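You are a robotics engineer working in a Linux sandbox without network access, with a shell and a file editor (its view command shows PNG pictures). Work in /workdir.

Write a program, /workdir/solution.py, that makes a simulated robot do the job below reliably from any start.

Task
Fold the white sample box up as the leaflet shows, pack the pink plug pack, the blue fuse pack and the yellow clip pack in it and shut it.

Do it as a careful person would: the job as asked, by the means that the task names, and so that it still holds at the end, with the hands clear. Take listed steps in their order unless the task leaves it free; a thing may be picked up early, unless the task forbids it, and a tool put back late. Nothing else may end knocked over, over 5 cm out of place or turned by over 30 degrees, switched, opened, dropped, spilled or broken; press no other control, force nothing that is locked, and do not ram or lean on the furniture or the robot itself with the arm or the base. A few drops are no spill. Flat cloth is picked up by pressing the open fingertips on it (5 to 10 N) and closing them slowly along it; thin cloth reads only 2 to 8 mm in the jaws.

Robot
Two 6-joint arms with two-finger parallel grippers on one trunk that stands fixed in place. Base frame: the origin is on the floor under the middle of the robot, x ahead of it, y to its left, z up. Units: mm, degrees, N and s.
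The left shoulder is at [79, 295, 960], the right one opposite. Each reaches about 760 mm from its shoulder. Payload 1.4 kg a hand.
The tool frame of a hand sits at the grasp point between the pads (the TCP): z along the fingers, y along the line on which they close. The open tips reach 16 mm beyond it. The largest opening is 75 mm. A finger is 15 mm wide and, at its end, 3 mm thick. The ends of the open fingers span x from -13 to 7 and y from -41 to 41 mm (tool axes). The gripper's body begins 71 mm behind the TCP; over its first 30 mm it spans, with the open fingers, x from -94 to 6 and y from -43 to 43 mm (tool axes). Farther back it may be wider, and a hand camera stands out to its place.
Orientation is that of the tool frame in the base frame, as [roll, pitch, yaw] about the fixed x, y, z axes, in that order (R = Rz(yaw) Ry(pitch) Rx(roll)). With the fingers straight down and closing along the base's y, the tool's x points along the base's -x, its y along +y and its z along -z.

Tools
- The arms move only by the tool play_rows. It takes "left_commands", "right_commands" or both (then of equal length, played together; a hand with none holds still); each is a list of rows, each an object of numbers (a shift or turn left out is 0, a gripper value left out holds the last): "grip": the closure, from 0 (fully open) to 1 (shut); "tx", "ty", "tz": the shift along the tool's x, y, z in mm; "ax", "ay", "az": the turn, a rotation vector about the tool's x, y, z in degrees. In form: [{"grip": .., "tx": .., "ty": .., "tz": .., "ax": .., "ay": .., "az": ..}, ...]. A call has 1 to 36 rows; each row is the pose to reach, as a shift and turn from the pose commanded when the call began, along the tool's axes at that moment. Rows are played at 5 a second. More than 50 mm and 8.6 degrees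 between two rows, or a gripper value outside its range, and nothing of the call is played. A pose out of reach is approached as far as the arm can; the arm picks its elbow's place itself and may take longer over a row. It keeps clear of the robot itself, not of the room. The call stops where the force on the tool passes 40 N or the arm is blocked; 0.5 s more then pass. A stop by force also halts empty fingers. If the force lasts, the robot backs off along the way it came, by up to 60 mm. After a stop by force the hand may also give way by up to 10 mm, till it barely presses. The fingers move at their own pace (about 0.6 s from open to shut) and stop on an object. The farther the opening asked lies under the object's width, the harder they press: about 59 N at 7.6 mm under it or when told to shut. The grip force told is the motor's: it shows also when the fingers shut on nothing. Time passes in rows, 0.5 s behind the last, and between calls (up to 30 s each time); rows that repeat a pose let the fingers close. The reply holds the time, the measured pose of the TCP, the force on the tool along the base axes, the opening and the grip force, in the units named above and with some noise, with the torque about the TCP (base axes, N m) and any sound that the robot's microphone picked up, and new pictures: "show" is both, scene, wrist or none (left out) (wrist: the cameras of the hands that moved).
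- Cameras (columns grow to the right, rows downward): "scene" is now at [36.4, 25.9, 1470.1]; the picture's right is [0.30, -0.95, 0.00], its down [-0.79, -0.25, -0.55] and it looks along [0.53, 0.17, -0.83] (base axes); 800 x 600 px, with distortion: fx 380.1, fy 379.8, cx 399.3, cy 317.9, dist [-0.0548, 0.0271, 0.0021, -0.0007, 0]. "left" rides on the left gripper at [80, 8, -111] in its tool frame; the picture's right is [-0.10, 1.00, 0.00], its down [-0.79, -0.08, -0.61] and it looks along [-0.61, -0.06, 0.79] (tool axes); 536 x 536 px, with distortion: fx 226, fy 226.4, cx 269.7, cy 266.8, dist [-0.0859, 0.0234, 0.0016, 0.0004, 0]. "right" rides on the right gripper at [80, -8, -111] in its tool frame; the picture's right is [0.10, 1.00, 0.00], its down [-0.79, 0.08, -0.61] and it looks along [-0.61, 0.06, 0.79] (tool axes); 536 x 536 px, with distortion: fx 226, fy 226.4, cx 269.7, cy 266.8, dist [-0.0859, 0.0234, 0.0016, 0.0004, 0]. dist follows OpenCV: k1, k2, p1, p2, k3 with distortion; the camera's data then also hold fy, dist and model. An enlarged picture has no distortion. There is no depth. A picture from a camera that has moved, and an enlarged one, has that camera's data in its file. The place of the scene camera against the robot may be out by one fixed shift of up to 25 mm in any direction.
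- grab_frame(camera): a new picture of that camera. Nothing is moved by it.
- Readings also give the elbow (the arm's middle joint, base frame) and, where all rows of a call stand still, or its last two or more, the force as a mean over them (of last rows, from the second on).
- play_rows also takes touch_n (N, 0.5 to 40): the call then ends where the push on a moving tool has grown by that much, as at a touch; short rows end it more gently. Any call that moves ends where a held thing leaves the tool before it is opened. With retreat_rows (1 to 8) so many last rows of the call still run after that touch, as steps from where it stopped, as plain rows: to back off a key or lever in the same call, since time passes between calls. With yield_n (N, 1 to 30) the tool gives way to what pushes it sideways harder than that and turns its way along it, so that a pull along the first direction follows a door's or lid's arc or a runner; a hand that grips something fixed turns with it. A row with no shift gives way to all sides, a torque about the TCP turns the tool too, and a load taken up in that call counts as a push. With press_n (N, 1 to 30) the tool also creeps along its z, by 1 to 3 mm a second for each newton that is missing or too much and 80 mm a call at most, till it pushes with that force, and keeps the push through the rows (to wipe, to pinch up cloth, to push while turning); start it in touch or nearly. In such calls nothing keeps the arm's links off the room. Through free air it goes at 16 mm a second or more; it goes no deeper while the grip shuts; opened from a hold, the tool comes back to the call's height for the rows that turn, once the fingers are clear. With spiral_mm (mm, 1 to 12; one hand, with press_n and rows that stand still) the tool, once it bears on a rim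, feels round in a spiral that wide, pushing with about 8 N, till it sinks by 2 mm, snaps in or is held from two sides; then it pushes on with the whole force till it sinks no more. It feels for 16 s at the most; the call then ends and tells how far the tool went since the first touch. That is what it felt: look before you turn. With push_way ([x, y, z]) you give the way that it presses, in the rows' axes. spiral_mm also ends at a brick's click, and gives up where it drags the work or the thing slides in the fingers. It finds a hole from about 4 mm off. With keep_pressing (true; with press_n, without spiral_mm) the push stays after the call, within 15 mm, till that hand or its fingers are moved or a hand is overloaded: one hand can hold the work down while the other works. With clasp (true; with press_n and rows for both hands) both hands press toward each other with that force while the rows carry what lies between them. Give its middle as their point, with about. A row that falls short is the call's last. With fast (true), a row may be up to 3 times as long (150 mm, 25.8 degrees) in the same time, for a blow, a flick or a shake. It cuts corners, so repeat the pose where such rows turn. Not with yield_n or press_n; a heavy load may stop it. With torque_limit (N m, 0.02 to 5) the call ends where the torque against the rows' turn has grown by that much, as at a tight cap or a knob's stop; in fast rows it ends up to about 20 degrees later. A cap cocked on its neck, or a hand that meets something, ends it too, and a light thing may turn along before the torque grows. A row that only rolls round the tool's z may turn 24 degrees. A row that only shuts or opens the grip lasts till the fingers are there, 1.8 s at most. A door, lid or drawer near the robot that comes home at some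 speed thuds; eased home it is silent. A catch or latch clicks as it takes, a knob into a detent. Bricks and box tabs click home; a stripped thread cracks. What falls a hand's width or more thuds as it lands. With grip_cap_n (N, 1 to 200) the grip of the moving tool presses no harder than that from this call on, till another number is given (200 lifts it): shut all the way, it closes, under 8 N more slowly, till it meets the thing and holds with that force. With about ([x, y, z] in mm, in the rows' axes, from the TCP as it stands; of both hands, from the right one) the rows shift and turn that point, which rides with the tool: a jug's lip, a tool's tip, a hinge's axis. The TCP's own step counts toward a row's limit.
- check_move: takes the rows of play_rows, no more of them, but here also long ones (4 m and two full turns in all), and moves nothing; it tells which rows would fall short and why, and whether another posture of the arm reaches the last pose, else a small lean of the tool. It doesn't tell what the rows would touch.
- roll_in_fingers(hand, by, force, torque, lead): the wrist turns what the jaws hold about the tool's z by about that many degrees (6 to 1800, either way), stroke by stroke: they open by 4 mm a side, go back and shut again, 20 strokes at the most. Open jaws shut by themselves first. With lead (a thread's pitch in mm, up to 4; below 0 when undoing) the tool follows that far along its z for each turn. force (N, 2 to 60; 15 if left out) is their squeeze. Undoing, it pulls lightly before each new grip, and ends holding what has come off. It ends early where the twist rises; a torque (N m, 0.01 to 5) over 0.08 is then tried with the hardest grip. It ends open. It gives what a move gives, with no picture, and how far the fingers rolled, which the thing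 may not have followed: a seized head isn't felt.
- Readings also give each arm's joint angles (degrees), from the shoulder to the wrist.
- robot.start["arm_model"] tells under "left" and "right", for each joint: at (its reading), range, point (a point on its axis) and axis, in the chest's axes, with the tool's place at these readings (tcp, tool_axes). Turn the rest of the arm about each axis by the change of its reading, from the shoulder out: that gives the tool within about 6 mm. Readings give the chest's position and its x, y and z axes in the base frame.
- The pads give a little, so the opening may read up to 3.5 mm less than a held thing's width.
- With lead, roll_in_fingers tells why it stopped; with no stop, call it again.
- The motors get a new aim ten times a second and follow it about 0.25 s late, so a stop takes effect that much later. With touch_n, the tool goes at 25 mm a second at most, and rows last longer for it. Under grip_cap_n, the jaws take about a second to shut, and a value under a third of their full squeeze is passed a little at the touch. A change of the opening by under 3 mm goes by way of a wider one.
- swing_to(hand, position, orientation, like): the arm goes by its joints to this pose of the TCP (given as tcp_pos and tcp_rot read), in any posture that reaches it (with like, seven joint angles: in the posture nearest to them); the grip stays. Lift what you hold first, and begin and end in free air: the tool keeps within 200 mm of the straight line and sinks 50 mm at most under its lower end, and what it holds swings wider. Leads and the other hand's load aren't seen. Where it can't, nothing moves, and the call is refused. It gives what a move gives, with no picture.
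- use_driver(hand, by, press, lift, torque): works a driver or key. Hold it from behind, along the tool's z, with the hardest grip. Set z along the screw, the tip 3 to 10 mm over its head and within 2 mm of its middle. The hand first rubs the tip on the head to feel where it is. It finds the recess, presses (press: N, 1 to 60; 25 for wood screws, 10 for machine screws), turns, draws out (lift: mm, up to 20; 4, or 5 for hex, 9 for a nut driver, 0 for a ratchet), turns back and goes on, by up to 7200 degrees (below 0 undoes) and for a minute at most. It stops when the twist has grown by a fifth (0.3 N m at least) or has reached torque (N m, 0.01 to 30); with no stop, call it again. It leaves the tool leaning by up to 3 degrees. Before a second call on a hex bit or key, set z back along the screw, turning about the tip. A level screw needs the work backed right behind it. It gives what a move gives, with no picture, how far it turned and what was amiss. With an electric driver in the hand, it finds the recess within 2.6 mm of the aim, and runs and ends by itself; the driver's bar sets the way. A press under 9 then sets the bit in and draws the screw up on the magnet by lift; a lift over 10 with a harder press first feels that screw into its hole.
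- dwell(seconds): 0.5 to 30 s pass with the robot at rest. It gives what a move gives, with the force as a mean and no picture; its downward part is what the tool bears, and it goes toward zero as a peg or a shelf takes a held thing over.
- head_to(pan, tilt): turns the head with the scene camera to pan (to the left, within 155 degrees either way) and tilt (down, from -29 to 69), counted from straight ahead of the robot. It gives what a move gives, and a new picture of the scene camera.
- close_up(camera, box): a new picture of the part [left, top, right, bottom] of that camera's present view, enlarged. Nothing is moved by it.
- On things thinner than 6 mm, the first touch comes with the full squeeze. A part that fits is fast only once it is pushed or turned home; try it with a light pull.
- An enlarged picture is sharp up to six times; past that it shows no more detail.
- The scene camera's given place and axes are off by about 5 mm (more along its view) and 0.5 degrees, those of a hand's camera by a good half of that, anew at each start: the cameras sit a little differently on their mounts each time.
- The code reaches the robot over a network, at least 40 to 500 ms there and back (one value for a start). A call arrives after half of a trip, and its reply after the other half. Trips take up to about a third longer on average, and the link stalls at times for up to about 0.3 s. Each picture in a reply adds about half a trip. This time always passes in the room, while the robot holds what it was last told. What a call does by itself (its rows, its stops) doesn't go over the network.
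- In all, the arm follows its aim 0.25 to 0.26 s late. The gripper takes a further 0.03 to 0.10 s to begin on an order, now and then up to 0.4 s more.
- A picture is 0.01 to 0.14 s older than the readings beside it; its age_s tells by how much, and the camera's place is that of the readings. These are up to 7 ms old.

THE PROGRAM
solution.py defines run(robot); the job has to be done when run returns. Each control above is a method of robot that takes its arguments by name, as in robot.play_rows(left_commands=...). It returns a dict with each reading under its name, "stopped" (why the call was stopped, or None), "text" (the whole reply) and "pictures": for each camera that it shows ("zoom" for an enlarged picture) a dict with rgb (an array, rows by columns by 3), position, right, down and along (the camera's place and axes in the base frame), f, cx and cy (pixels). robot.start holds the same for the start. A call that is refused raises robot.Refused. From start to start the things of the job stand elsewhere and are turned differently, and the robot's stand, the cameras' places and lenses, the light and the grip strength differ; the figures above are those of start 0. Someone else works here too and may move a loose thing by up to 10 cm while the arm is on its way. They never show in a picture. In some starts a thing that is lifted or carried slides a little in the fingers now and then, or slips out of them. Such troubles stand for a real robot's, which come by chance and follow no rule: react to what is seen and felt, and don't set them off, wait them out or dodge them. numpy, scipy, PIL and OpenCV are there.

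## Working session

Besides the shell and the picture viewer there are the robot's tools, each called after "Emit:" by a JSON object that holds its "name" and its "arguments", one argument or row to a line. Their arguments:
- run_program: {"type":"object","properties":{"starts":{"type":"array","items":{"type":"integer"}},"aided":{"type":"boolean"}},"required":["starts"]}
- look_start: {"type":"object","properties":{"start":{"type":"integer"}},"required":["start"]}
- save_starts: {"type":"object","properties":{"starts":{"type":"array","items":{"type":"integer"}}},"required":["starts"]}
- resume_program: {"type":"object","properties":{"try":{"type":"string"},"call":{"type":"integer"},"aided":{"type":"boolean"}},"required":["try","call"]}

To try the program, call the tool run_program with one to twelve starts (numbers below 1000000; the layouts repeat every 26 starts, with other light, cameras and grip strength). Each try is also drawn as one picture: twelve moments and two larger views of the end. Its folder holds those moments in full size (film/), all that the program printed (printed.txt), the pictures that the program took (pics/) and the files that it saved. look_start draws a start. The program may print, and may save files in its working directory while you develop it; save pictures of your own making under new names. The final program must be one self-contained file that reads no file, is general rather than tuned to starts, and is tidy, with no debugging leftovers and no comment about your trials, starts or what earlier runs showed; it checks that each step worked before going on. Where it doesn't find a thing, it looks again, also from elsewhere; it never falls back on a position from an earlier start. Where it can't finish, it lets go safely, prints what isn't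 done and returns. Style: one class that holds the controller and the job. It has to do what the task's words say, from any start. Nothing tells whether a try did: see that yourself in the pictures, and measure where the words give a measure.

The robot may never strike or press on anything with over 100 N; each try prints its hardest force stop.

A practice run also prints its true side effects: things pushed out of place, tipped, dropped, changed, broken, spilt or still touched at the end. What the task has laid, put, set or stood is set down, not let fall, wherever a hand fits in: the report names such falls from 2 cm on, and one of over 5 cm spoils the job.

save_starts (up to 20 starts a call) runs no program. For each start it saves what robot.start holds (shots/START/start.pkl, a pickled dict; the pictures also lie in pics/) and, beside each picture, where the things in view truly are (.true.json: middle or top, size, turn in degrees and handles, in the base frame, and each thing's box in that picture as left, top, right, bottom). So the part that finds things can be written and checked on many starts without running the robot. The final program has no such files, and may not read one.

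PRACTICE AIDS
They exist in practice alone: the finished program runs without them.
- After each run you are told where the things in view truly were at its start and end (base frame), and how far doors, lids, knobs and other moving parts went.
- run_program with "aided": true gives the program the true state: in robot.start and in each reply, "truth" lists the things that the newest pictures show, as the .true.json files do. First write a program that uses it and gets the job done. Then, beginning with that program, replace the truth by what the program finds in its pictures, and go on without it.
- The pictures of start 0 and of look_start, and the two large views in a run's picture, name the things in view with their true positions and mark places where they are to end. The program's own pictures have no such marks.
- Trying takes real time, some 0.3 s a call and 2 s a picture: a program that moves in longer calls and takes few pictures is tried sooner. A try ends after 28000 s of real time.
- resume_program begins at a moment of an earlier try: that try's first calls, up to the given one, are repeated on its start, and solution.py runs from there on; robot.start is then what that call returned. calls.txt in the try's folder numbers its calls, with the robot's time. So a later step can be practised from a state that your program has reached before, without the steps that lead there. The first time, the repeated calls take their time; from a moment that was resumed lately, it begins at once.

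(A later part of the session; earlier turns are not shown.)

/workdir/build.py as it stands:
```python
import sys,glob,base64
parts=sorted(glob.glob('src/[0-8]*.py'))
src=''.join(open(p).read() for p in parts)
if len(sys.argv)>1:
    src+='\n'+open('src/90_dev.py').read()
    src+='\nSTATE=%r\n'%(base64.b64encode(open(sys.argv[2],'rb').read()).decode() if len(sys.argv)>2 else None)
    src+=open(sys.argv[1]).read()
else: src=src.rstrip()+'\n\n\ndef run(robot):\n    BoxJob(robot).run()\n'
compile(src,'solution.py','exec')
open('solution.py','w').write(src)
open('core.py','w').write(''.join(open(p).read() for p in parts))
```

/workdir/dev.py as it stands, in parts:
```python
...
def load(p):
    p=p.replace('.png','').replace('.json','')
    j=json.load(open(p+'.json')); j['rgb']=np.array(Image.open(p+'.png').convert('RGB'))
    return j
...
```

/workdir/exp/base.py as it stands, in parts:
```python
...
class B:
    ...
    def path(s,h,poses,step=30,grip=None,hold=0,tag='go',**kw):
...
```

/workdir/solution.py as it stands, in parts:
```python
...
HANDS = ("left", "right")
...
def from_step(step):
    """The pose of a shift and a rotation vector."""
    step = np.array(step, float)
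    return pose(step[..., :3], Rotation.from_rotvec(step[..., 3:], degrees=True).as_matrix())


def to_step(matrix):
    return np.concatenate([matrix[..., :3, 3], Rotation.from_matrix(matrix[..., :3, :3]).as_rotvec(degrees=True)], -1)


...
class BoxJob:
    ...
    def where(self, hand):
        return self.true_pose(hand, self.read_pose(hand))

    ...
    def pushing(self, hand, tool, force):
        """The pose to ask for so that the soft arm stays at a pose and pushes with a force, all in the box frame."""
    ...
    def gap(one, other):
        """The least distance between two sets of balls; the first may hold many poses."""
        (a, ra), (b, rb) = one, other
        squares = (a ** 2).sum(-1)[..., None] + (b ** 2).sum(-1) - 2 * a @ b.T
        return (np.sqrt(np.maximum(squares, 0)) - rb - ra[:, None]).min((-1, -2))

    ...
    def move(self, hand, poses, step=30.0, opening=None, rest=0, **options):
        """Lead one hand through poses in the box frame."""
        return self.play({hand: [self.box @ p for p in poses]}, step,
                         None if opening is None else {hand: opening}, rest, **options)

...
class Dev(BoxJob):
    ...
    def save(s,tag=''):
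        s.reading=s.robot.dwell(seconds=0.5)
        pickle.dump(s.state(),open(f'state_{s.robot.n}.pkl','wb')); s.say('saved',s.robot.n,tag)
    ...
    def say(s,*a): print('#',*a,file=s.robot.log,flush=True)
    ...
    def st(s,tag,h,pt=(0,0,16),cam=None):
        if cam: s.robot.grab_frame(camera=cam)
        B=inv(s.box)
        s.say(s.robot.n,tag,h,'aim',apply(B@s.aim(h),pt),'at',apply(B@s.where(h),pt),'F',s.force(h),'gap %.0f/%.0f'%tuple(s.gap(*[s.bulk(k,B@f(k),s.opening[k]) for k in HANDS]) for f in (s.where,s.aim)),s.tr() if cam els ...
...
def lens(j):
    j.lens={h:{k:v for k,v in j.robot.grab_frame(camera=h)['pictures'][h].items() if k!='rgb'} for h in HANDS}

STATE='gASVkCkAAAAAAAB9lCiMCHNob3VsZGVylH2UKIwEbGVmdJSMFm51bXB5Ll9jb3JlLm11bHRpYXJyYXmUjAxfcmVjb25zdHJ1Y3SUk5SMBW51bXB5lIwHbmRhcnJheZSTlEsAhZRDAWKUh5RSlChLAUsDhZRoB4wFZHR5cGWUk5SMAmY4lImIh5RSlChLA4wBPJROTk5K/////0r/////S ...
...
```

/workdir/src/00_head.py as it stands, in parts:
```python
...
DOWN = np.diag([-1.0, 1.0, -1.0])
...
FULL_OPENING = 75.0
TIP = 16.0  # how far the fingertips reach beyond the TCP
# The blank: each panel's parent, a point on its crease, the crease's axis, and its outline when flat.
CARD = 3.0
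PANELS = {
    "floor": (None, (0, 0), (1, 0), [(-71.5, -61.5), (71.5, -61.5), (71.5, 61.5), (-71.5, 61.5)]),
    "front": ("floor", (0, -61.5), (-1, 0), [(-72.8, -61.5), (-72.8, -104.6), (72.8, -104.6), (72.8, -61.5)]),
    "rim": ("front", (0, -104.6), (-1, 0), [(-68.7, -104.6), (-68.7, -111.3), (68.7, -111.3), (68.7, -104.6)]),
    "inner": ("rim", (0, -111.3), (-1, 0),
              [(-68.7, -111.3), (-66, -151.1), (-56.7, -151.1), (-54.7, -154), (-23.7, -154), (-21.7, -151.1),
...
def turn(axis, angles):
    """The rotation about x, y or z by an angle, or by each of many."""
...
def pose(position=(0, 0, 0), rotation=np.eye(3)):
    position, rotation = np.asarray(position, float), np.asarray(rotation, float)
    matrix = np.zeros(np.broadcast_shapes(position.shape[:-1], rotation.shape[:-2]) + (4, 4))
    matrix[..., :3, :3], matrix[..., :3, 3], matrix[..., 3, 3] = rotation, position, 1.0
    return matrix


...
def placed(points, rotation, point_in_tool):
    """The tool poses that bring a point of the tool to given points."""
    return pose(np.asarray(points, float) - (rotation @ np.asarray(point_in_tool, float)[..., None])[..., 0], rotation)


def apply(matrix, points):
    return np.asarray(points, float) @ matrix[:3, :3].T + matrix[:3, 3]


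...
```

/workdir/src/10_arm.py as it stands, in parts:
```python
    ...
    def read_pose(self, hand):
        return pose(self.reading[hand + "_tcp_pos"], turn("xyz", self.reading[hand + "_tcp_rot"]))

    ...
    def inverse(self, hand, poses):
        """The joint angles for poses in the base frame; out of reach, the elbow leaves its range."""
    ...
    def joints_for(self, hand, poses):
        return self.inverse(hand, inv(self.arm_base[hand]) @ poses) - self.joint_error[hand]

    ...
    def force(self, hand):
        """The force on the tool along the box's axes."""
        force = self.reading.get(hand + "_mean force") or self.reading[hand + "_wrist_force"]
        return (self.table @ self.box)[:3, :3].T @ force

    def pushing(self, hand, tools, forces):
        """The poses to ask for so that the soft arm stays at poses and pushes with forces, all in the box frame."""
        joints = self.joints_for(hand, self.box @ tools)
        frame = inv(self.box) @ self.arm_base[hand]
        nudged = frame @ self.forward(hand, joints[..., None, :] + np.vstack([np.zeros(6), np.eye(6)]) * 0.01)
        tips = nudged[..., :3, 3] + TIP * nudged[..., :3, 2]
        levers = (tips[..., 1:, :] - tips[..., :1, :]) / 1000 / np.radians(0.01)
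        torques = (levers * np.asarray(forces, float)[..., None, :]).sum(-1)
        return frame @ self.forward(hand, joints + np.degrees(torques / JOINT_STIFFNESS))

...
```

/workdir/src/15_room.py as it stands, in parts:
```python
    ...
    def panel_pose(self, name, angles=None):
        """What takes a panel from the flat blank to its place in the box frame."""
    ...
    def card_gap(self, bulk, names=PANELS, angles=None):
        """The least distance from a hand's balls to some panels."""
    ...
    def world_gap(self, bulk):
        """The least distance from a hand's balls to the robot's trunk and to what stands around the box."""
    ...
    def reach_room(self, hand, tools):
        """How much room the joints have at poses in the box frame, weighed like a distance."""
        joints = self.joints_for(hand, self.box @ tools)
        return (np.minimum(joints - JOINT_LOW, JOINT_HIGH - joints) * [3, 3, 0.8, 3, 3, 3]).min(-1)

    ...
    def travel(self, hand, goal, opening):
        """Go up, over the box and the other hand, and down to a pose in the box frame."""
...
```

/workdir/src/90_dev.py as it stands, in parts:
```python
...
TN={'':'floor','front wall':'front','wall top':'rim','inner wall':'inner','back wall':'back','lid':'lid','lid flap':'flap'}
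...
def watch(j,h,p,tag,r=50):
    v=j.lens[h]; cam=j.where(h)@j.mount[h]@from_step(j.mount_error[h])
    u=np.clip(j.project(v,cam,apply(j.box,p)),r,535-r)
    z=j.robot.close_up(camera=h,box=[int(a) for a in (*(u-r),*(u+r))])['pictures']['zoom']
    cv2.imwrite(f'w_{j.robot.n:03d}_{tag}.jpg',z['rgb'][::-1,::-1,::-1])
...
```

```bash
cd /workdir && cat > src/30_hold.py <<'E'
    # ---------------------------------------------------------------- holding the box down

    @staticmethod
    def merged(*bulks):
        """One set of balls out of several, each of which may hold many poses."""
        return (np.vstack([c.reshape(-1, 3) for c, _ in bulks]),
                np.concatenate([np.broadcast_to(r, c.shape[:-1]).ravel() for c, r in bulks]))

    def raised(self, angles=None):
        """The panels that do not lie flat."""
        return [n for n in PANELS if self.panel_pose(n, angles)[2, 2] < 0.99]

    def plan_hold(self, hand, spots, force, work, stages):
        """The best pose in which shut fingers press on one of some spots, and how much room it has.

        It keeps clear of the balls that the working hand sweeps, and of the panels at each of some stages.
        """
        spot, way, lean, spin = (a.ravel() for a in np.meshgrid(
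            range(len(spots)), np.arange(0, 360, 15), np.arange(10, 59, 8), np.arange(0, 360, 30)))
        rotations = turn("z", way) @ turn("y", lean) @ turn("z", spin) @ DOWN
        corners = np.c_[np.clip(-40 * rotations[:, 2, :2], (-6, -2.7), (7, 2.7)), np.full(len(spot), TIP)]
        tools = placed(np.array([[*s, CARD] for s in spots])[spot], rotations, corners)
        aims = self.pushing(hand, tools, [0, 0, -force])
        room = np.minimum(self.reach_room(hand, tools), self.reach_room(hand, aims) + 12)
        cost = 0.12 * lean + 1.0 * spot
        best = (-np.inf, -np.inf, None)
        for k in np.argsort(cost - np.minimum(room, 25)):
            if min(room[k], 25) - cost[k] <= best[0]:
                break
            bulk = self.bulk(hand, tools[k], 0)
            least = min(25, room[k], self.world_gap(bulk) + 5, self.gap(bulk, work) - 3)
            if least - cost[k] > best[0]:
                least = min(least, self.gap(self.bulk(hand, aims[k], 0), work),
                            *(self.card_gap(bulk, self.raised(s), s) + 15 for s in stages if self.raised(s)))
            if least - cost[k] > best[0]:
                best = (least - cost[k], least, tools[k])
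        return best[1:]

    def hold(self, hand, tool, force):
        """Press the box down on the table."""
        self.travel(hand, pose([0, 0, 14]) @ tool, 0)
        self.move(hand, [pose([0, 0, -4]) @ tool, self.pushing(hand, tool, [0, 0, -force])], 10.0)

    def let_up(self, hand):
        """Take the load off a hand and lift it a little."""
        tool = inv(self.box) @ self.where(hand)
        self.move(hand, [tool, pose([0, 0, 18]) @ tool], 14.0)

E
cat > src/40_fold.py <<'E'
    # ---------------------------------------------------------------- folding

    def fold_stroke(self, hand, panel, along, flip, tilt, skew, end):
        """Poses, aims and openings with which a finger's pad picks up a flat panel by its edge and bends it over."""
        _, point, axis, outline = PANELS[panel]
        crease = pose([*point, 0], turn("z", np.degrees(np.arctan2(axis[0], -axis[1])))) @ pose([0, along, 0])
        corners = apply(inv(crease), np.c_[outline, np.zeros(len(outline))])
        width, moment = corners[:, 0].max(), CREASE_MOMENT * np.ptp(corners[:, 1])
        rows = [(width + 5, 14, 0, 0), (width + 5, 0, 0, -5), (width, 0, -11, -5)]
        for angle, lift in ((12, 2), (25, 0), (40, -2)):
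            rows.append((width * np.cos(np.radians(angle)), 0.95 * width * np.sin(np.radians(angle)), -10, lift))
        rows.append((width / 2, 0.68 * width, -8, -3))
        lever = width - 11
        for a in np.radians(np.linspace(90, end, 4)):
            rows.append((lever * np.cos(a) + 1.5, lever * np.sin(a) + 1.5, -moment / lever * np.sin(a), moment / lever * np.cos(a)))
        rows = np.array(rows, float)
        openings = np.where(np.arange(len(rows)) < 7, FULL_OPENING, 30.0)
        rotation = turn("x", tilt) @ turn("y", 4) @ turn("z", 90 * flip + skew) @ DOWN
        tips = np.c_[np.full(len(rows), np.clip(-40 * rotation[2, 0], -6, 7)), -flip * openings / 2, np.full(len(rows), TIP)]
        tools = crease @ placed(np.insert(rows[:, :2], 1, 0, 1), rotation, tips)
        return tools, self.pushing(hand, tools, np.insert(rows[:, 2:], 1, 0, 1) @ crease[:3, :3].T), openings

E
sed -i 's/^CARD = 3.0$/CARD = 3.0\nCREASE_MOMENT = 1.55  # N mm that bend one mm of crease/' src/00_head.py
cat > exp/e21.py <<'E'
def plan(j,panel,along,flip,tilt=0,skew=0,end=133):
    h='left'
    T,A,O=j.fold_stroke(h,panel,along,flip,tilt,skew,end)
    ks=(0,2,5,6,7,10)
    work=j.merged(*[j.bulk(h,np.array([T[k],A[k]]),O[k]) for k in ks])
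    s=1 if 'far' in panel else -1
    room,H=j.plan_hold('right',[(15*s,-35),(0,-35),(15*s,-50),(0,-50)],18,work,[{panel:90},{panel:end}])
    j.say('reach',j.reach_room(h,T).min(),j.reach_room(h,A).min(),'world',j.world_gap(work),'hold',room,apply(H,(0,0,16)),H[:3,2],H[:3,0])
    return T,A,O,H
def run(robot):
    j=Dev(robot,STATE); lens(j); h='left'
    flip=-1
    T,A,O,H=plan(j,'near side',-20,1); pt=(0,-37.5,16)
    j.hold('right',H,18); j.st('hold','right')
    j.travel(h,A[0],75); j.st('above',h,pt)
    j.move(h,A[1:2],10); j.st('down',h,pt)
    j.move(h,A[2:3],12); j.st('hook',h,pt,h); j.save()
    j.move(h,A[3:7],12,O[3:7]); j.st('up',h,pt,h); pt=(0,-15,16)
    if j.robot.fresh['near side']['now']<20: return
    j.move(h,A[7:8],12,O[7:8]); j.st('90',h,pt,h)
    j.move(h,A[8:],12,O[8:]); j.st('over',h,pt,h); j.st('hold','right')
    j.robot.dwell(seconds=20); j.st('dwelt',h,pt,h)
    j.move(h,[pose([-12,0,25])@T[7]],12); j.st('free',h,pt,h)
    j.save()
E
cat > off.py <<'E'
import sys,importlib,pickle,time
import solution as S
from solution import *
class R: pass
def offline():
    r=R(); r.start=None; r.Refused=KeyError; j=Dev(r,STATE); j.say=print; return j
E
python3 build.py exp/e21.py runs/005_start7/state_37.pkl && python3 - <<'E'
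from off import *
j=offline()
for flip in (1,-1):
    t=time.time(); T,A,O,H=plan(j,'near side',-20,flip); print(time.time()-t)
    print(T[0][:3,0],np.array([apply(t,(0,-flip*o/2,16)) for t,o in zip(T,O)]).T,np.array([apply(t,(0,-flip*o/2,16)) for t,o in zip(A,O)]).T,sep='\n')
E
```

```text
reach 48.68740982534573 47.91274198813019 world 61.169869417202705 hold 17.044263032315058 [-15.  -33.6   5.3] [ 0.   0.8 -0.5] [-1.  0.  0.]
4.421735048294067
[0. 1. 0.]
[[-119.5 -119.5 -114.5 -113.6 -110.5 -104.4  -93.   -73.   -65.1  -57.6  -51.2]
 [  20.    20.    20.    20.    20.    20.    20.    20.    20.    20.    20. ]
 [  14.     0.     0.     8.5   17.3   26.3   29.2   33.5   32.5   29.6   24.9]]
[[-125.3 -137.   -46.2  -38.8  -40.8  -40.   -46.1  -37.6  -34.1  -33.5  -36. ]
 [  29.9   33.5   14.5   13.2   15.    17.    20.8   21.9   23.    24.5   26.2]
 [  18.3   -8.9   13.9   42.9   44.4   45.9   39.4   51.    44.4   35.2   24.1]]
reach 8.361991006509257 2.9043075329106784 world 41.169869417202705 hold 25 [-16.1 -33.1   4.5] [-0.3  0.5 -0.8] [-0.9 -0.5  0. ]
1.1000726222991943
[-0. -1.  0.]
[[-119.5 -119.5 -114.5 -113.6 -110.5 -104.4  -93.   -73.   -65.1  -57.6  -51.2]
 [  20.    20.    20.    20.    20.    20.    20.    20.    20.    20.    20. ]
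 [  14.     0.     0.     8.5   17.3   26.3   29.2   33.5   32.5   29.6   24.9]]
[[-127.6 -143.   -34.7  -24.4  -28.1  -29.   -39.   -31.9  -29.6  -30.7  -35. ]
 [  28.7   39.    21.2   10.2   14.6   19.3   24.1   21.9   24.9   28.    31. ]
 [  14.3  -13.2   18.1   48.9   49.4   49.9   40.9   51.5   44.3   34.2   22.2]]
```

Emit:
{"name": "resume_program", "arguments": {
  "try": "runs/005_start7",
  "call": 37,
  "aided": true
}}

```text
start 7: the program crashed; ended at 61 s after 2 calls; force stops 0; side effects: none; picture: runs/032_start7/film.png
truly, at the start (base frame, mm): white sample box middle [458.0, 43.0, 751.0], turned -5.0 degrees; pink plug pack middle [357.0, -225.0, 759.0], turned -95.0 degrees; white sample box inside top [458.0, 44.0, 753.0], turned -5.0 degrees; blue fuse pack middle [452.0, -289.0, 759.0], turned 8.0 degrees; yellow clip pack middle [484.0, -187.0, 759.0], turned -68.0 degrees; blue trial plug middle [405.0, -365.0, 794.0], turned -90.0 degrees; white sample box left side middle [365.0, 50.0, 751.0], turned to -0.0 degrees (shut 90.0, open 0.0); white sample box left front ear middle [358.0, -35.0, 751.0], turned to -0.0 degrees (shut 90.0, open 0.0); red trial plug middle [405.0, -430.0, 794.0], turned -90.0 degrees; white sample box left back ear middle [372.0, 133.0, 751.0], turned to 0.0 degrees (shut 90.0, open 0.0); white sample box inner wall middle [447.0, -90.0, 751.0], turned to 0.0 degrees (shut 90.0, open 0.0); white twin adaptor middle [507.0, -400.0, 786.0], turned -90.0 degrees; white sample box front wall middle [451.0, -40.0, 751.0], turned to -0.0 degrees (shut 90.0, open 0.0); white sample box wall top middle [449.0, -65.0, 751.0], turned to -0.0 degrees (shut 90.0, open 0.0); white sample box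 back wall middle [465.0, 126.0, 751.0], turned to -0.0 degrees (shut 90.0, open 0.0); white sample box left lid wing middle [389.0, 213.0, 751.0], turned to 0.0 degrees (shut 90.0, open 0.0)
truly, at the end (base frame, mm): white sample box middle [458.0, 43.0, 751.0], turned -5.0 degrees; pink plug pack middle [357.0, -225.0, 759.0], turned -95.0 degrees; white sample box inside top [458.0, 44.0, 753.0], turned -5.0 degrees; blue fuse pack middle [452.0, -289.0, 759.0], turned 8.0 degrees; yellow clip pack middle [484.0, -187.0, 759.0], turned -68.0 degrees; white sample box left lid wing middle [389.0, 213.0, 751.0], turned to 0.0 degrees (shut 90.0, open 0.0); white sample box lid flap middle [478.0, 276.0, 751.0], turned to 0.0 degrees (shut 90.0, open 0.0); white sample box lid middle [472.0, 203.0, 751.0], turned to -0.0 degrees (shut 90.0, open 0.0); white sample box inner wall middle [447.0, -90.0, 751.0], turned to 0.0 degrees (shut 90.0, open 0.0); white sample box wall top middle [449.0, -65.0, 751.0], turned to -0.0 degrees (shut 90.0, open 0.0); white sample box left back ear middle [372.0, 133.0, 751.0], turned to 0.0 degrees (shut 90.0, open 0.0); white sample box left front ear middle [358.0, -35.0, 751.0], turned to -0.0 degrees (shut 90.0, open 0.0); blue trial plug middle [405.0, -365.0, 794.0], turned -90.0 degrees; white sample box back wall middle [465.0, 126.0, 751.0], turned to -0.0 degrees (shut 90.0, open 0.0); white sample box front wall middle [451.0, -40.0, 751.0], turned to -0.0 degrees (shut 90.0, open 0.0); white sample box right lid wing middle [554.0, 199.0, 751.0], turned to 0.0 degrees (shut 90.0, open 0.0)
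truly, parts that move: white sample box left side turns from 90 (shut) to 0 (open) degrees: -0 at the start, -0 to -0 on the way, -0 at the end; white sample box left front ear turns from 90 (shut) to 0 (open) degrees: -0 at the start, -0 to -0 on the way, -0 at the end; white sample box left back ear turns from 90 (shut) to 0 (open) degrees: 0 at the start, 0 to 0 on the way, 0 at the end; white sample box inner wall turns from 90 (shut) to 0 (open) degrees: 0 at the start, 0 to 0 on the way, 0 at the end; white sample box front wall turns from 90 (shut) to 0 (open) degrees: -0 at the start, -0 to -0 on the way, -0 at the end; white sample box wall top turns from 90 (shut) to 0 (open) degrees: -0 at the start, -0 to -0 on the way, -0 at the end; white sample box back wall turns from 90 (shut) to 0 (open) degrees: -0 at the start, -0 to -0 on the way, -0 at the end; white sample box left lid wing turns from 90 (shut) to 0 (open) degrees: 0 at the start, 0 to 0 on the way, 0 at the end
Traceback (most recent call last):
  File "solution.py", line 694, in run
    j.hold('right',H,18); j.st('hold','right')
    ~~~~~~^^^^^^^^^^^^^^
  File "solution.py", line 579, in hold
    self.travel(hand, pose([0, 0, 14]) @ tool, 0)
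    ~~~~~~~~~~~^^^^^^^^^^^^^^^^^^^^^^^^^^^^^^^^^^
  File "solution.py", line 323, in travel
    gaps = np.min([self.world_gap(bulk), self.other_gap(hand, bulk) - 10, self.card_gap(bulk)], 0)
                                         ~~~~~~~~~~~~~~^^^^^^^^^^^^
  File "solution.py", line 301, in other_gap
    return np.min([self.gap(bulk, self.bulk(other, inv(self.box) @ tool, self.opening[other]))
                   ~~~~~~~~^^^^^^^^^^^^^^^^^^^^^^^^^^^^^^^^^^^^^^^^^^^^^^^^^^^^^^^^^^^^^^^^^^^
  File "solution.py", line 264, in gap
    squares = (a ** 2).sum(-1)[..., None] + (b ** 2).sum(-1) - 2 * a @ b.T
              ~~~~~~~~~~~~~~~~~~~~~~~~~~~~^~~~~~~~~~~~~~~~~~
ValueError: operands could not be broadcast together with shapes (6,123,1) (3,123)
```

```bash
cd /workdir && ./lg
```

```text
/workdir/runs/032_start7
# reach 48.68740982534573 47.91274198813019 world 61.169869417202705 hold 17.044263032315058 [-15.  -33.6   5.3] [ 0.   0.8 -0.5] [-1.  0.  0.]
```

```bash
cd /workdir && python3 - <<'E'
s=open('src/10_arm.py').read()
s=s.replace('''        return pose(self.reading[hand + "_tcp_pos"], turn("xyz", self.reading[hand + "_tcp_rot"]))''','''        roll, pitch, yaw = self.reading[hand + "_tcp_rot"]
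        return pose(self.reading[hand + "_tcp_pos"], turn("z", yaw) @ turn("y", pitch) @ turn("x", roll))''')
open('src/10_arm.py','w').write(s)
E
cat > dry.py <<'E'
# dry run of the dev build against a mock robot: catches crashes and row limits
import os,sys,pickle,base64,numpy as np,time
sys.path.insert(0,'/workdir')
import solution as S
from solution import *
start=pickle.load(open('/workdir/shots/7/start.pkl','rb'))
os.makedirs('/tmp/dry',exist_ok=True); os.chdir('/tmp/dry')
class Mock:
    Refused=KeyError
    def __init__(s):
        s.start=start; st=pickle.loads(base64.b64decode(STATE)) if STATE else None
        s.r=dict(st['saved_reading'] if st else start); s.t=0
        s.cmd=dict(st['command']) if st else {h:pose(start[h+'_tcp_pos'],Rotation.from_euler('xyz',start[h+'_tcp_rot'],degrees=True).as_matrix()) for h in HANDS}
    def out(s,**k):
        for h in HANDS:
            s.r[h+'_tcp_pos']=s.cmd[h][:3,3].tolist(); s.r[h+'_tcp_rot']=Rotation.from_matrix(s.cmd[h][:3,:3]).as_euler('xyz',degrees=True).tolist()
        tr=[dict(name='white sample box '+n,now=45.,centre=[458,42,751],yaw=-5) for n in TN]
        return dict(s.r,text='',stopped=None,truth=tr,clock=round(s.t,1),**k)
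    def play_rows(s,**k):
        for h in HANDS:
            rows=k.get(h+'_commands')
            if not rows: continue
            assert 1<=len(rows)<=36; last=np.eye(4); s.t+=len(rows)/5+.7
            for r in rows:
                P=from_step([r[a] for a in ('tx','ty','tz','ax','ay','az')]); d=to_step(inv(last)@P); last=P
                assert norm(d[:3])<50 and norm(d[3:])<8.6 and 0<=r['grip']<=1,(d,r)
            s.cmd[h]=s.cmd[h]@last; s.r[h+'_gripper_width']=75*(1-r['grip'])
        return s.out()
    def swing_to(s,hand,position,orientation,**k):
        s.cmd[hand]=pose(position,Rotation.from_euler('xyz',orientation,degrees=True).as_matrix()); return s.out()
    def dwell(s,seconds): assert .5<=seconds<=30; s.t+=seconds; return s.out()
    def grab_frame(s,camera): return s.out(pictures={camera:dict(start['pictures'][camera])})
    def head_to(s,**k): return s.grab_frame('scene')
    def close_up(s,camera,box): return s.out(pictures={'zoom':dict(start['pictures'][camera])})
S.DRY=True
t=time.time(); S.run(Mock()); print('dry ok %.0fs'%(time.time()-t))
if len(sys.argv)>1: os.system("grep '^#' log.txt | grep -E '%s' | cut -c1-170"%sys.argv[1])
E
echo "DRY=False" >> src/90_dev.py
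cat > b <<'E'
#!/bin/sh
# ./b eN [run call] [grep]
cd /workdir
if [ -n "$2" ] && [ "$2" != - ]; then python3 build.py exp/$1.py runs/$2_*/state_$3.pkl; else python3 build.py exp/$1.py; fi && python3 dry.py $4
E
chmod +x b; ./b e21 005 37 reach
```

```text
# reach 48.68740982534573 47.91274198813019 world 61.169869417202705 hold 17.044263032315058 [-15.  -33.6   5.3] [ 0.   0.8 -0.5] [-1.  0.  0.]
dry ok 4s
```

Emit:
{"name": "resume_program", "arguments": {
  "try": "runs/005_start7",
  "call": 37,
  "aided": true
}}

```text
start 7: the program ran to its end; ended at 82 s after 11 calls; force stops 0; side effects: sample box is still touched; picture: runs/033_start7/film.png
truly, at the start (base frame, mm): white sample box middle [458.0, 43.0, 751.0], turned -5.0 degrees; pink plug pack middle [357.0, -225.0, 759.0], turned -95.0 degrees; white sample box inside top [458.0, 44.0, 753.0], turned -5.0 degrees; blue fuse pack middle [452.0, -289.0, 759.0], turned 8.0 degrees; yellow clip pack middle [484.0, -187.0, 759.0], turned -68.0 degrees; blue trial plug middle [405.0, -365.0, 794.0], turned -90.0 degrees; white sample box left side middle [365.0, 50.0, 751.0], turned to -0.0 degrees (shut 90.0, open 0.0); white sample box left front ear middle [358.0, -35.0, 751.0], turned to -0.0 degrees (shut 90.0, open 0.0); red trial plug middle [405.0, -430.0, 794.0], turned -90.0 degrees; white sample box left back ear middle [372.0, 133.0, 751.0], turned to 0.0 degrees (shut 90.0, open 0.0); white sample box inner wall middle [447.0, -90.0, 751.0], turned to 0.0 degrees (shut 90.0, open 0.0); white twin adaptor middle [507.0, -400.0, 786.0], turned -90.0 degrees; white sample box front wall middle [451.0, -40.0, 751.0], turned to -0.0 degrees (shut 90.0, open 0.0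); white sample box wall top middle [449.0, -65.0, 751.0], turned to -0.0 degrees (shut 90.0, open 0.0); white sample box back wall middle [465.0, 126.0, 751.0], turned to -0.0 degrees (shut 90.0, open 0.0); white sample box left lid wing middle [389.0, 213.0, 751.0], turned to 0.0 degrees (shut 90.0, open 0.0)
truly, at the end (base frame, mm): white sample box middle [458.0, 42.0, 751.0], turned -5.0 degrees; pink plug pack middle [357.0, -225.0, 759.0], turned -95.0 degrees; white sample box inside top [458.0, 44.0, 753.0], turned -5.0 degrees; blue fuse pack middle [452.0, -289.0, 759.0], turned 8.0 degrees; yellow clip pack middle [484.0, -187.0, 759.0], turned -68.0 degrees; white sample box front wall middle [451.0, -41.0, 751.0], turned to 0.0 degrees (shut 90.0, open 0.0); white sample box wall top middle [449.0, -65.0, 752.0], turned to -0.0 degrees (shut 90.0, open 0.0); white sample box inner wall middle [447.0, -90.0, 752.0], turned to -0.0 degrees (shut 90.0, open 0.0); white sample box left front ear middle [358.0, -35.0, 752.0], turned to 0.0 degrees (shut 90.0, open 0.0); white sample box left side middle [365.0, 50.0, 751.0], turned to 0.0 degrees (shut 90.0, open 0.0); white sample box back wall middle [465.0, 125.0, 751.0], turned to 0.0 degrees (shut 90.0, open 0.0); white sample box right front ear middle [543.0, -51.0, 752.0], turned to 0.0 degrees (shut 90.0, open 0.0); white sample box right side middle [551.0, 34.0, 751.0], turned to 0.0 degrees (shut 90.0, open 0.0); white sample box left back ear middle [373.0, 133.0, 752.0], turned to 0.1 degrees (shut 90.0, open 0.0); white sample box right back ear middle [558.0, 117.0, 752.0], turned to 0.0 degrees (shut 90.0, open 0.0); white sample box lid middle [472.0, 203.0, 752.0], turned to -0.0 degrees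 (shut 90.0, open 0.0)
truly, parts that move: white sample box left side turns from 90 (shut) to 0 (open) degrees: -0 at the start, -0 to 0.1 on the way, 0 at the end; white sample box left front ear turns from 90 (shut) to 0 (open) degrees: -0 at the start, -0 to -0 on the way, 0 at the end; white sample box left back ear turns from 90 (shut) to 0 (open) degrees: 0 at the start, 0 to 0.1 on the way, 0.1 at the end; white sample box inner wall turns from 90 (shut) to 0 (open) degrees: 0 at the start, 0 to 0 on the way, -0 at the end; white sample box front wall turns from 90 (shut) to 0 (open) degrees: -0 at the start, -0 to -0 on the way, 0 at the end; white sample box wall top turns from 90 (shut) to 0 (open) degrees: -0 at the start, -0 to -0 on the way, -0 at the end; white sample box back wall turns from 90 (shut) to 0 (open) degrees: -0 at the start, -0 to -0 on the way, 0 at the end; white sample box left lid wing turns from 90 (shut) to 0 (open) degrees: 0 at the start, 0 to 0 on the way, 0 at the end
```

```bash
cd /workdir && ./lg
```

```text
/workdir/runs/033_start7
# reach 48.68740982534573 47.91274198813019 world 61.169869417202705 hold 17.044263032315058 [-15.  -33.6   5.3] [ 0.   0.8 -0.5] [-1.  0.  0.]
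# 41 hold right aim [-55.2 -75.2 -79.9] at [-18.8 -35.5  -2.4] F [ 1.1  2.1 14.9] gap 294/356 
# 42 above left aim [-125.3   29.9   18.3] at [-126.2   29.9   21.4] F [-0.1 -0.6  1.4] gap 40/82 
# 43 down left aim [-137.    33.5   -8.9] at [-133.2   32.3    1.5] F [-0.5  0.6  3.3] gap 36/64 
# 45 hook left aim [-46.2  14.5  13.9] at [-47.8  15.1  14.7] F [-1.3  1.8  0.7] gap 31/75  | box [458.0, 42.0, 751.0] -5.0 tilt 0
# saved 46 
# 48 up left aim [-46.1  20.8  39.4] at [-44.8  19.6  42. ] F [0.3 0.2 0.5] gap 49/96  | box [458.0, 42.0, 751.0] -5.0 tilt 0
```

```bash
cd /workdir && python3 - <<'E'
s=open('src/10_arm.py').read()
s=s.replace('''        joints = self.joints_for(hand, self.box @ tools)
        frame = inv(self.box) @ self.arm_base[hand]
''','''        frame = inv(self.box) @ self.arm_base[hand]
        joints = self.inverse(hand, inv(frame) @ tools)
''')
open('src/10_arm.py','w').write(s)
s=open('src/40_fold.py').read()
s=s.replace('''rows = [(width + 5, 14, 0, 0), (width + 5, 0, 0, -5), (width, 0, -11, -5)]''','''rows = [(width + 6, 14, 0, 0), (width + 6, -7, 0, 0), (width, 0, -11, -6)]''')
open('src/40_fold.py','w').write(s)
E
./b e21 005 37 reach
```

```text
# reach 48.68740982534573 48.317229612329186 world 61.169869417202705 hold 17.183411777116866 [  0.4 -48.3   5.1] [ 0.2  0.7 -0.6] [-1.   0.3  0. ]
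dry ok 6s
```

Emit:
{"name": "resume_program", "arguments": {
  "try": "runs/005_start7",
  "call": 37,
  "aided": true
}}

```text
start 7: the program ran to its end; ended at 85 s after 11 calls; force stops 0; side effects: sample box is still touched; picture: runs/034_start7/film.png
truly, at the start (base frame, mm): white sample box middle [458.0, 43.0, 751.0], turned -5.0 degrees; pink plug pack middle [357.0, -225.0, 759.0], turned -95.0 degrees; white sample box inside top [458.0, 44.0, 753.0], turned -5.0 degrees; blue fuse pack middle [452.0, -289.0, 759.0], turned 8.0 degrees; yellow clip pack middle [484.0, -187.0, 759.0], turned -68.0 degrees; blue trial plug middle [405.0, -365.0, 794.0], turned -90.0 degrees; white sample box left side middle [365.0, 50.0, 751.0], turned to -0.0 degrees (shut 90.0, open 0.0); white sample box left front ear middle [358.0, -35.0, 751.0], turned to -0.0 degrees (shut 90.0, open 0.0); red trial plug middle [405.0, -430.0, 794.0], turned -90.0 degrees; white sample box left back ear middle [372.0, 133.0, 751.0], turned to 0.0 degrees (shut 90.0, open 0.0); white sample box inner wall middle [447.0, -90.0, 751.0], turned to 0.0 degrees (shut 90.0, open 0.0); white twin adaptor middle [507.0, -400.0, 786.0], turned -90.0 degrees; white sample box front wall middle [451.0, -40.0, 751.0], turned to -0.0 degrees (shut 90.0, open 0.0); white sample box wall top middle [449.0, -65.0, 751.0], turned to -0.0 degrees (shut 90.0, open 0.0); white sample box back wall middle [465.0, 126.0, 751.0], turned to -0.0 degrees (shut 90.0, open 0.0); white sample box left lid wing middle [389.0, 213.0, 751.0], turned to 0.0 degrees (shut 90.0, open 0.0)
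truly, at the end (base frame, mm): white sample box middle [466.0, 41.0, 751.0], turned -9.0 degrees; pink plug pack middle [357.0, -225.0, 759.0], turned -95.0 degrees; white sample box inside top [466.0, 42.0, 753.0], turned -9.0 degrees; blue fuse pack middle [452.0, -289.0, 759.0], turned 8.0 degrees; yellow clip pack middle [484.0, -187.0, 759.0], turned -68.0 degrees; white sample box front wall middle [452.0, -42.0, 752.0], turned to 0.2 degrees (shut 90.0, open 0.0); white sample box wall top middle [448.0, -66.0, 752.0], turned to -0.0 degrees (shut 90.0, open 0.0); white sample box inner wall middle [444.0, -90.0, 752.0], turned to -0.0 degrees (shut 90.0, open 0.0); white sample box left front ear middle [360.0, -29.0, 752.0], turned to 0.0 degrees (shut 90.0, open 0.0); white sample box back wall middle [479.0, 123.0, 751.0], turned to -0.0 degrees (shut 90.0, open 0.0); white sample box right front ear middle [544.0, -58.0, 752.0], turned to 0.2 degrees (shut 90.0, open 0.0); white sample box left side middle [374.0, 55.0, 751.0], turned to 0.0 degrees (shut 90.0, open 0.0); white sample box right side middle [557.0, 26.0, 752.0], turned to 0.1 degrees (shut 90.0, open 0.0); white sample box left back ear middle [387.0, 137.0, 752.0], turned to 0.0 degrees (shut 90.0, open 0.0); white sample box right back ear middle [570.0, 107.0, 752.0], turned to 0.0 degrees (shut 90.0, open 0.0); white sample box lid middle [491.0, 200.0, 752.0], turned to 0.0 degrees (shut 90.0, open 0.0)
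truly, parts that move: white sample box left side turns from 90 (shut) to 0 (open) degrees: -0 at the start, -0 to -0 on the way, 0 at the end; white sample box left front ear turns from 90 (shut) to 0 (open) degrees: -0 at the start, -0 to -0 on the way, 0 at the end; white sample box left back ear turns from 90 (shut) to 0 (open) degrees: 0 at the start, 0 to 0 on the way, 0 at the end; white sample box inner wall turns from 90 (shut) to 0 (open) degrees: 0 at the start, 0 to 0 on the way, -0 at the end; white sample box front wall turns from 90 (shut) to 0 (open) degrees: -0 at the start, -0 to 0.2 on the way, 0.2 at the end; white sample box wall top turns from 90 (shut) to 0 (open) degrees: -0 at the start, -0 to -0 on the way, -0 at the end; white sample box back wall turns from 90 (shut) to 0 (open) degrees: -0 at the start, -0 to -0 on the way, -0 at the end; white sample box left lid wing turns from 90 (shut) to 0 (open) degrees: 0 at the start, 0 to 0 on the way, 0 at the end
```

```bash
cd /workdir && ./lg
```

```text
/workdir/runs/034_start7
# reach 48.68740982534573 48.317229612329186 world 61.169869417202705 hold 17.183411777116866 [  0.4 -48.3   5.1] [ 0.2  0.7 -0.6] [-1.   0.3  0. ]
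# 41 hold right aim [ -69.5 -112.2  -90.9] at [ -5.8 -53.9  -5.8] F [ 0.   1.1 17.9] gap 311/366 
# 42 above left aim [-120.5   20.    14. ] at [-120.7   18.7   17.5] F [-0.6 -0.2  1.4] gap 33/84 
# 43 down left aim [-120.5   20.    -7. ] at [-120.5   18.3    0.1] F [ 0.3 -0.3  4.9] gap 30/76 
# 45 hook left aim [-42.5   7.    8.2] at [-110.1   19.6   -0.4] F [-11.9   1.8   4.4] gap 27/75  | box [460.0, 42.0, 751.0] -6.0 tilt 0
# saved 46 
# 48 up left aim [-39.3  11.9  36.7] at [-39.5  10.7  40.2] F [-2.2  1.9  0.6] gap 50/97  | box [466.0, 41.0, 751.0] -9.0 tilt 0
```

```bash
cd /workdir && cat > exp/e22.py <<'E'
def run(robot):
    j=Dev(robot,STATE); h='left'
    T,A,O=j.fold_stroke(h,'near side',-20,1,0,0,133); pt=(0,-37.5,16)
    W=lambda t: watch(j,'right',[-112,20,4],t,25)
    j.st('hook',h,pt,h); W('hook'); j.say('rot',to_step(inv(j.box@T[2])@j.where(h)))
    for fz in (-3,-1,1,3,5):
        j.move(h,[j.pushing(h,pose([3,0,0])@T[2],[9,0,fz])],12); W('f%d'%fz); j.st('fz %d'%fz,h,pt,h); j.say('rot',to_step(inv(j.box@T[2])@j.where(h)))
        if j.force(h)[0]>-4: break
E
./b e22 034 46
```

```text
dry ok 0s
```

Emit:
{"name": "resume_program", "arguments": {
  "try": "runs/034_start7",
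  "call": 46,
  "aided": true
}}

```text
start 7: the program ran to its end; ended at 90 s after 17 calls; force stops 0; side effects: sample box is still touched; picture: runs/035_start7/film.png
truly, at the start (base frame, mm): white sample box middle [458.0, 43.0, 751.0], turned -5.0 degrees; pink plug pack middle [357.0, -225.0, 759.0], turned -95.0 degrees; white sample box inside top [458.0, 44.0, 753.0], turned -5.0 degrees; blue fuse pack middle [452.0, -289.0, 759.0], turned 8.0 degrees; yellow clip pack middle [484.0, -187.0, 759.0], turned -68.0 degrees; blue trial plug middle [405.0, -365.0, 794.0], turned -90.0 degrees; white sample box left side middle [365.0, 50.0, 751.0], turned to -0.0 degrees (shut 90.0, open 0.0); white sample box left front ear middle [358.0, -35.0, 751.0], turned to -0.0 degrees (shut 90.0, open 0.0); red trial plug middle [405.0, -430.0, 794.0], turned -90.0 degrees; white sample box left back ear middle [372.0, 133.0, 751.0], turned to 0.0 degrees (shut 90.0, open 0.0); white sample box inner wall middle [447.0, -90.0, 751.0], turned to 0.0 degrees (shut 90.0, open 0.0); white twin adaptor middle [507.0, -400.0, 786.0], turned -90.0 degrees; white sample box front wall middle [451.0, -40.0, 751.0], turned to -0.0 degrees (shut 90.0, open 0.0); white sample box wall top middle [449.0, -65.0, 751.0], turned to -0.0 degrees (shut 90.0, open 0.0); white sample box back wall middle [465.0, 126.0, 751.0], turned to -0.0 degrees (shut 90.0, open 0.0); white sample box left lid wing middle [389.0, 213.0, 751.0], turned to 0.0 degrees (shut 90.0, open 0.0)
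truly, at the end (base frame, mm): white sample box middle [467.0, 40.0, 751.0], turned -10.0 degrees; pink plug pack middle [357.0, -225.0, 759.0], turned -95.0 degrees; white sample box inside top [468.0, 42.0, 753.0], turned -10.0 degrees; blue fuse pack middle [452.0, -289.0, 759.0], turned 8.0 degrees; yellow clip pack middle [484.0, -187.0, 759.0], turned -68.0 degrees; white sample box front wall middle [453.0, -42.0, 752.0], turned to 0.2 degrees (shut 90.0, open 0.0); white sample box wall top middle [448.0, -67.0, 752.0], turned to -0.0 degrees (shut 90.0, open 0.0); white sample box inner wall middle [444.0, -91.0, 752.0], turned to -0.0 degrees (shut 90.0, open 0.0); white sample box left front ear middle [361.0, -28.0, 752.0], turned to 0.0 degrees (shut 90.0, open 0.0); white sample box right front ear middle [544.0, -61.0, 752.0], turned to 0.2 degrees (shut 90.0, open 0.0); white sample box left side middle [376.0, 56.0, 751.0], turned to 0.0 degrees (shut 90.0, open 0.0); white sample box back wall middle [482.0, 122.0, 751.0], turned to -0.0 degrees (shut 90.0, open 0.0); white sample box right side middle [559.0, 23.0, 752.0], turned to 0.0 degrees (shut 90.0, open 0.0); white sample box left back ear middle [391.0, 138.0, 752.0], turned to 0.0 degrees (shut 90.0, open 0.0); white sample box right back ear middle [574.0, 105.0, 752.0], turned to 0.0 degrees (shut 90.0, open 0.0); white sample box lid middle [496.0, 199.0, 752.0], turned to 0.0 degrees (shut 90.0, open 0.0)
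truly, parts that move: white sample box left side turns from 90 (shut) to 0 (open) degrees: -0 at the start, -0 to 9.5 on the way, 0 at the end; white sample box left front ear turns from 90 (shut) to 0 (open) degrees: -0 at the start, -0 to -0 on the way, 0 at the end; white sample box left back ear turns from 90 (shut) to 0 (open) degrees: 0 at the start, 0 to 0 on the way, 0 at the end; white sample box inner wall turns from 90 (shut) to 0 (open) degrees: 0 at the start, 0 to 0 on the way, -0 at the end; white sample box front wall turns from 90 (shut) to 0 (open) degrees: -0 at the start, -0 to 0.2 on the way, 0.2 at the end; white sample box wall top turns from 90 (shut) to 0 (open) degrees: -0 at the start, -0 to -0 on the way, -0 at the end; white sample box back wall turns from 90 (shut) to 0 (open) degrees: -0 at the start, -0.1 to -0 on the way, -0 at the end; white sample box left lid wing turns from 90 (shut) to 0 (open) degrees: 0 at the start, 0 to 0 on the way, 0 at the end
```

```bash
cd /workdir && ./lg; ./wm 3
```

```text
/workdir/runs/035_start7
# 47 hook left aim [-42.5   7.    8.2] at [-110.    19.5   -0.1] F [-9.5  0.7  2.4] gap 27/75  | box [460.0, 42.0, 751.0] -6.0 tilt 0
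# rot [-0.4  4.4  0.2 -0.3 -0.2 -0.1]
# 51 fz -3 left aim [-47.7   7.6  12.1] at [-110.    19.6    1.2] F [-8.4  1.5 -0.2] gap 27/78 NS=1.3 | box [460.0, 42.0, 751.0] -6.0 tilt 0
# rot [-0.2  4.6 -1.  -0.1 -0.3 -0.2]
# 54 fz -1 left aim [-42.7   6.   19.2] at [-107.8   21.     4. ] F [-8.   1.4 -0.5] gap 28/81 NS=4.8 | box [462.0, 42.0, 751.0] -7.0 tilt 0
# rot [ 1.2  6.9 -3.7 -0.2  0.1 -0.3]
# 57 fz 1 left aim [-37.8   4.5  26.5] at [-104.9   23.2    4.9] F [-8.9  1.6 -1.6] gap 28/85 NS=5.8 | box [464.0, 41.0, 751.0] -8.0 tilt 0
# rot [ 3.   9.7 -4.7 -0.7  0.6  0.1]
# 60 fz 3 left aim [-33.1   3.   33.8] at [-101.8   24.9    8.1] F [-7.1  1.4 -2.1] gap 30/89 NS=9.5 | box [466.0, 40.0, 752.0] -9.0 tilt 0
# rot [ 4.6 12.9 -8.  -1.2  0.9  0.1]
# 63 fz 5 left aim [-28.4   1.6  41.3] at [-36.9   2.2  38.9] F [ 0.9 -1.  -0.3] gap 49/94  | box [467.0, 40.0, 751.0] -10.0 tilt 0
# rot [-16.1  74.9 -42.2 -14.5  -3.8  -0.6]
```

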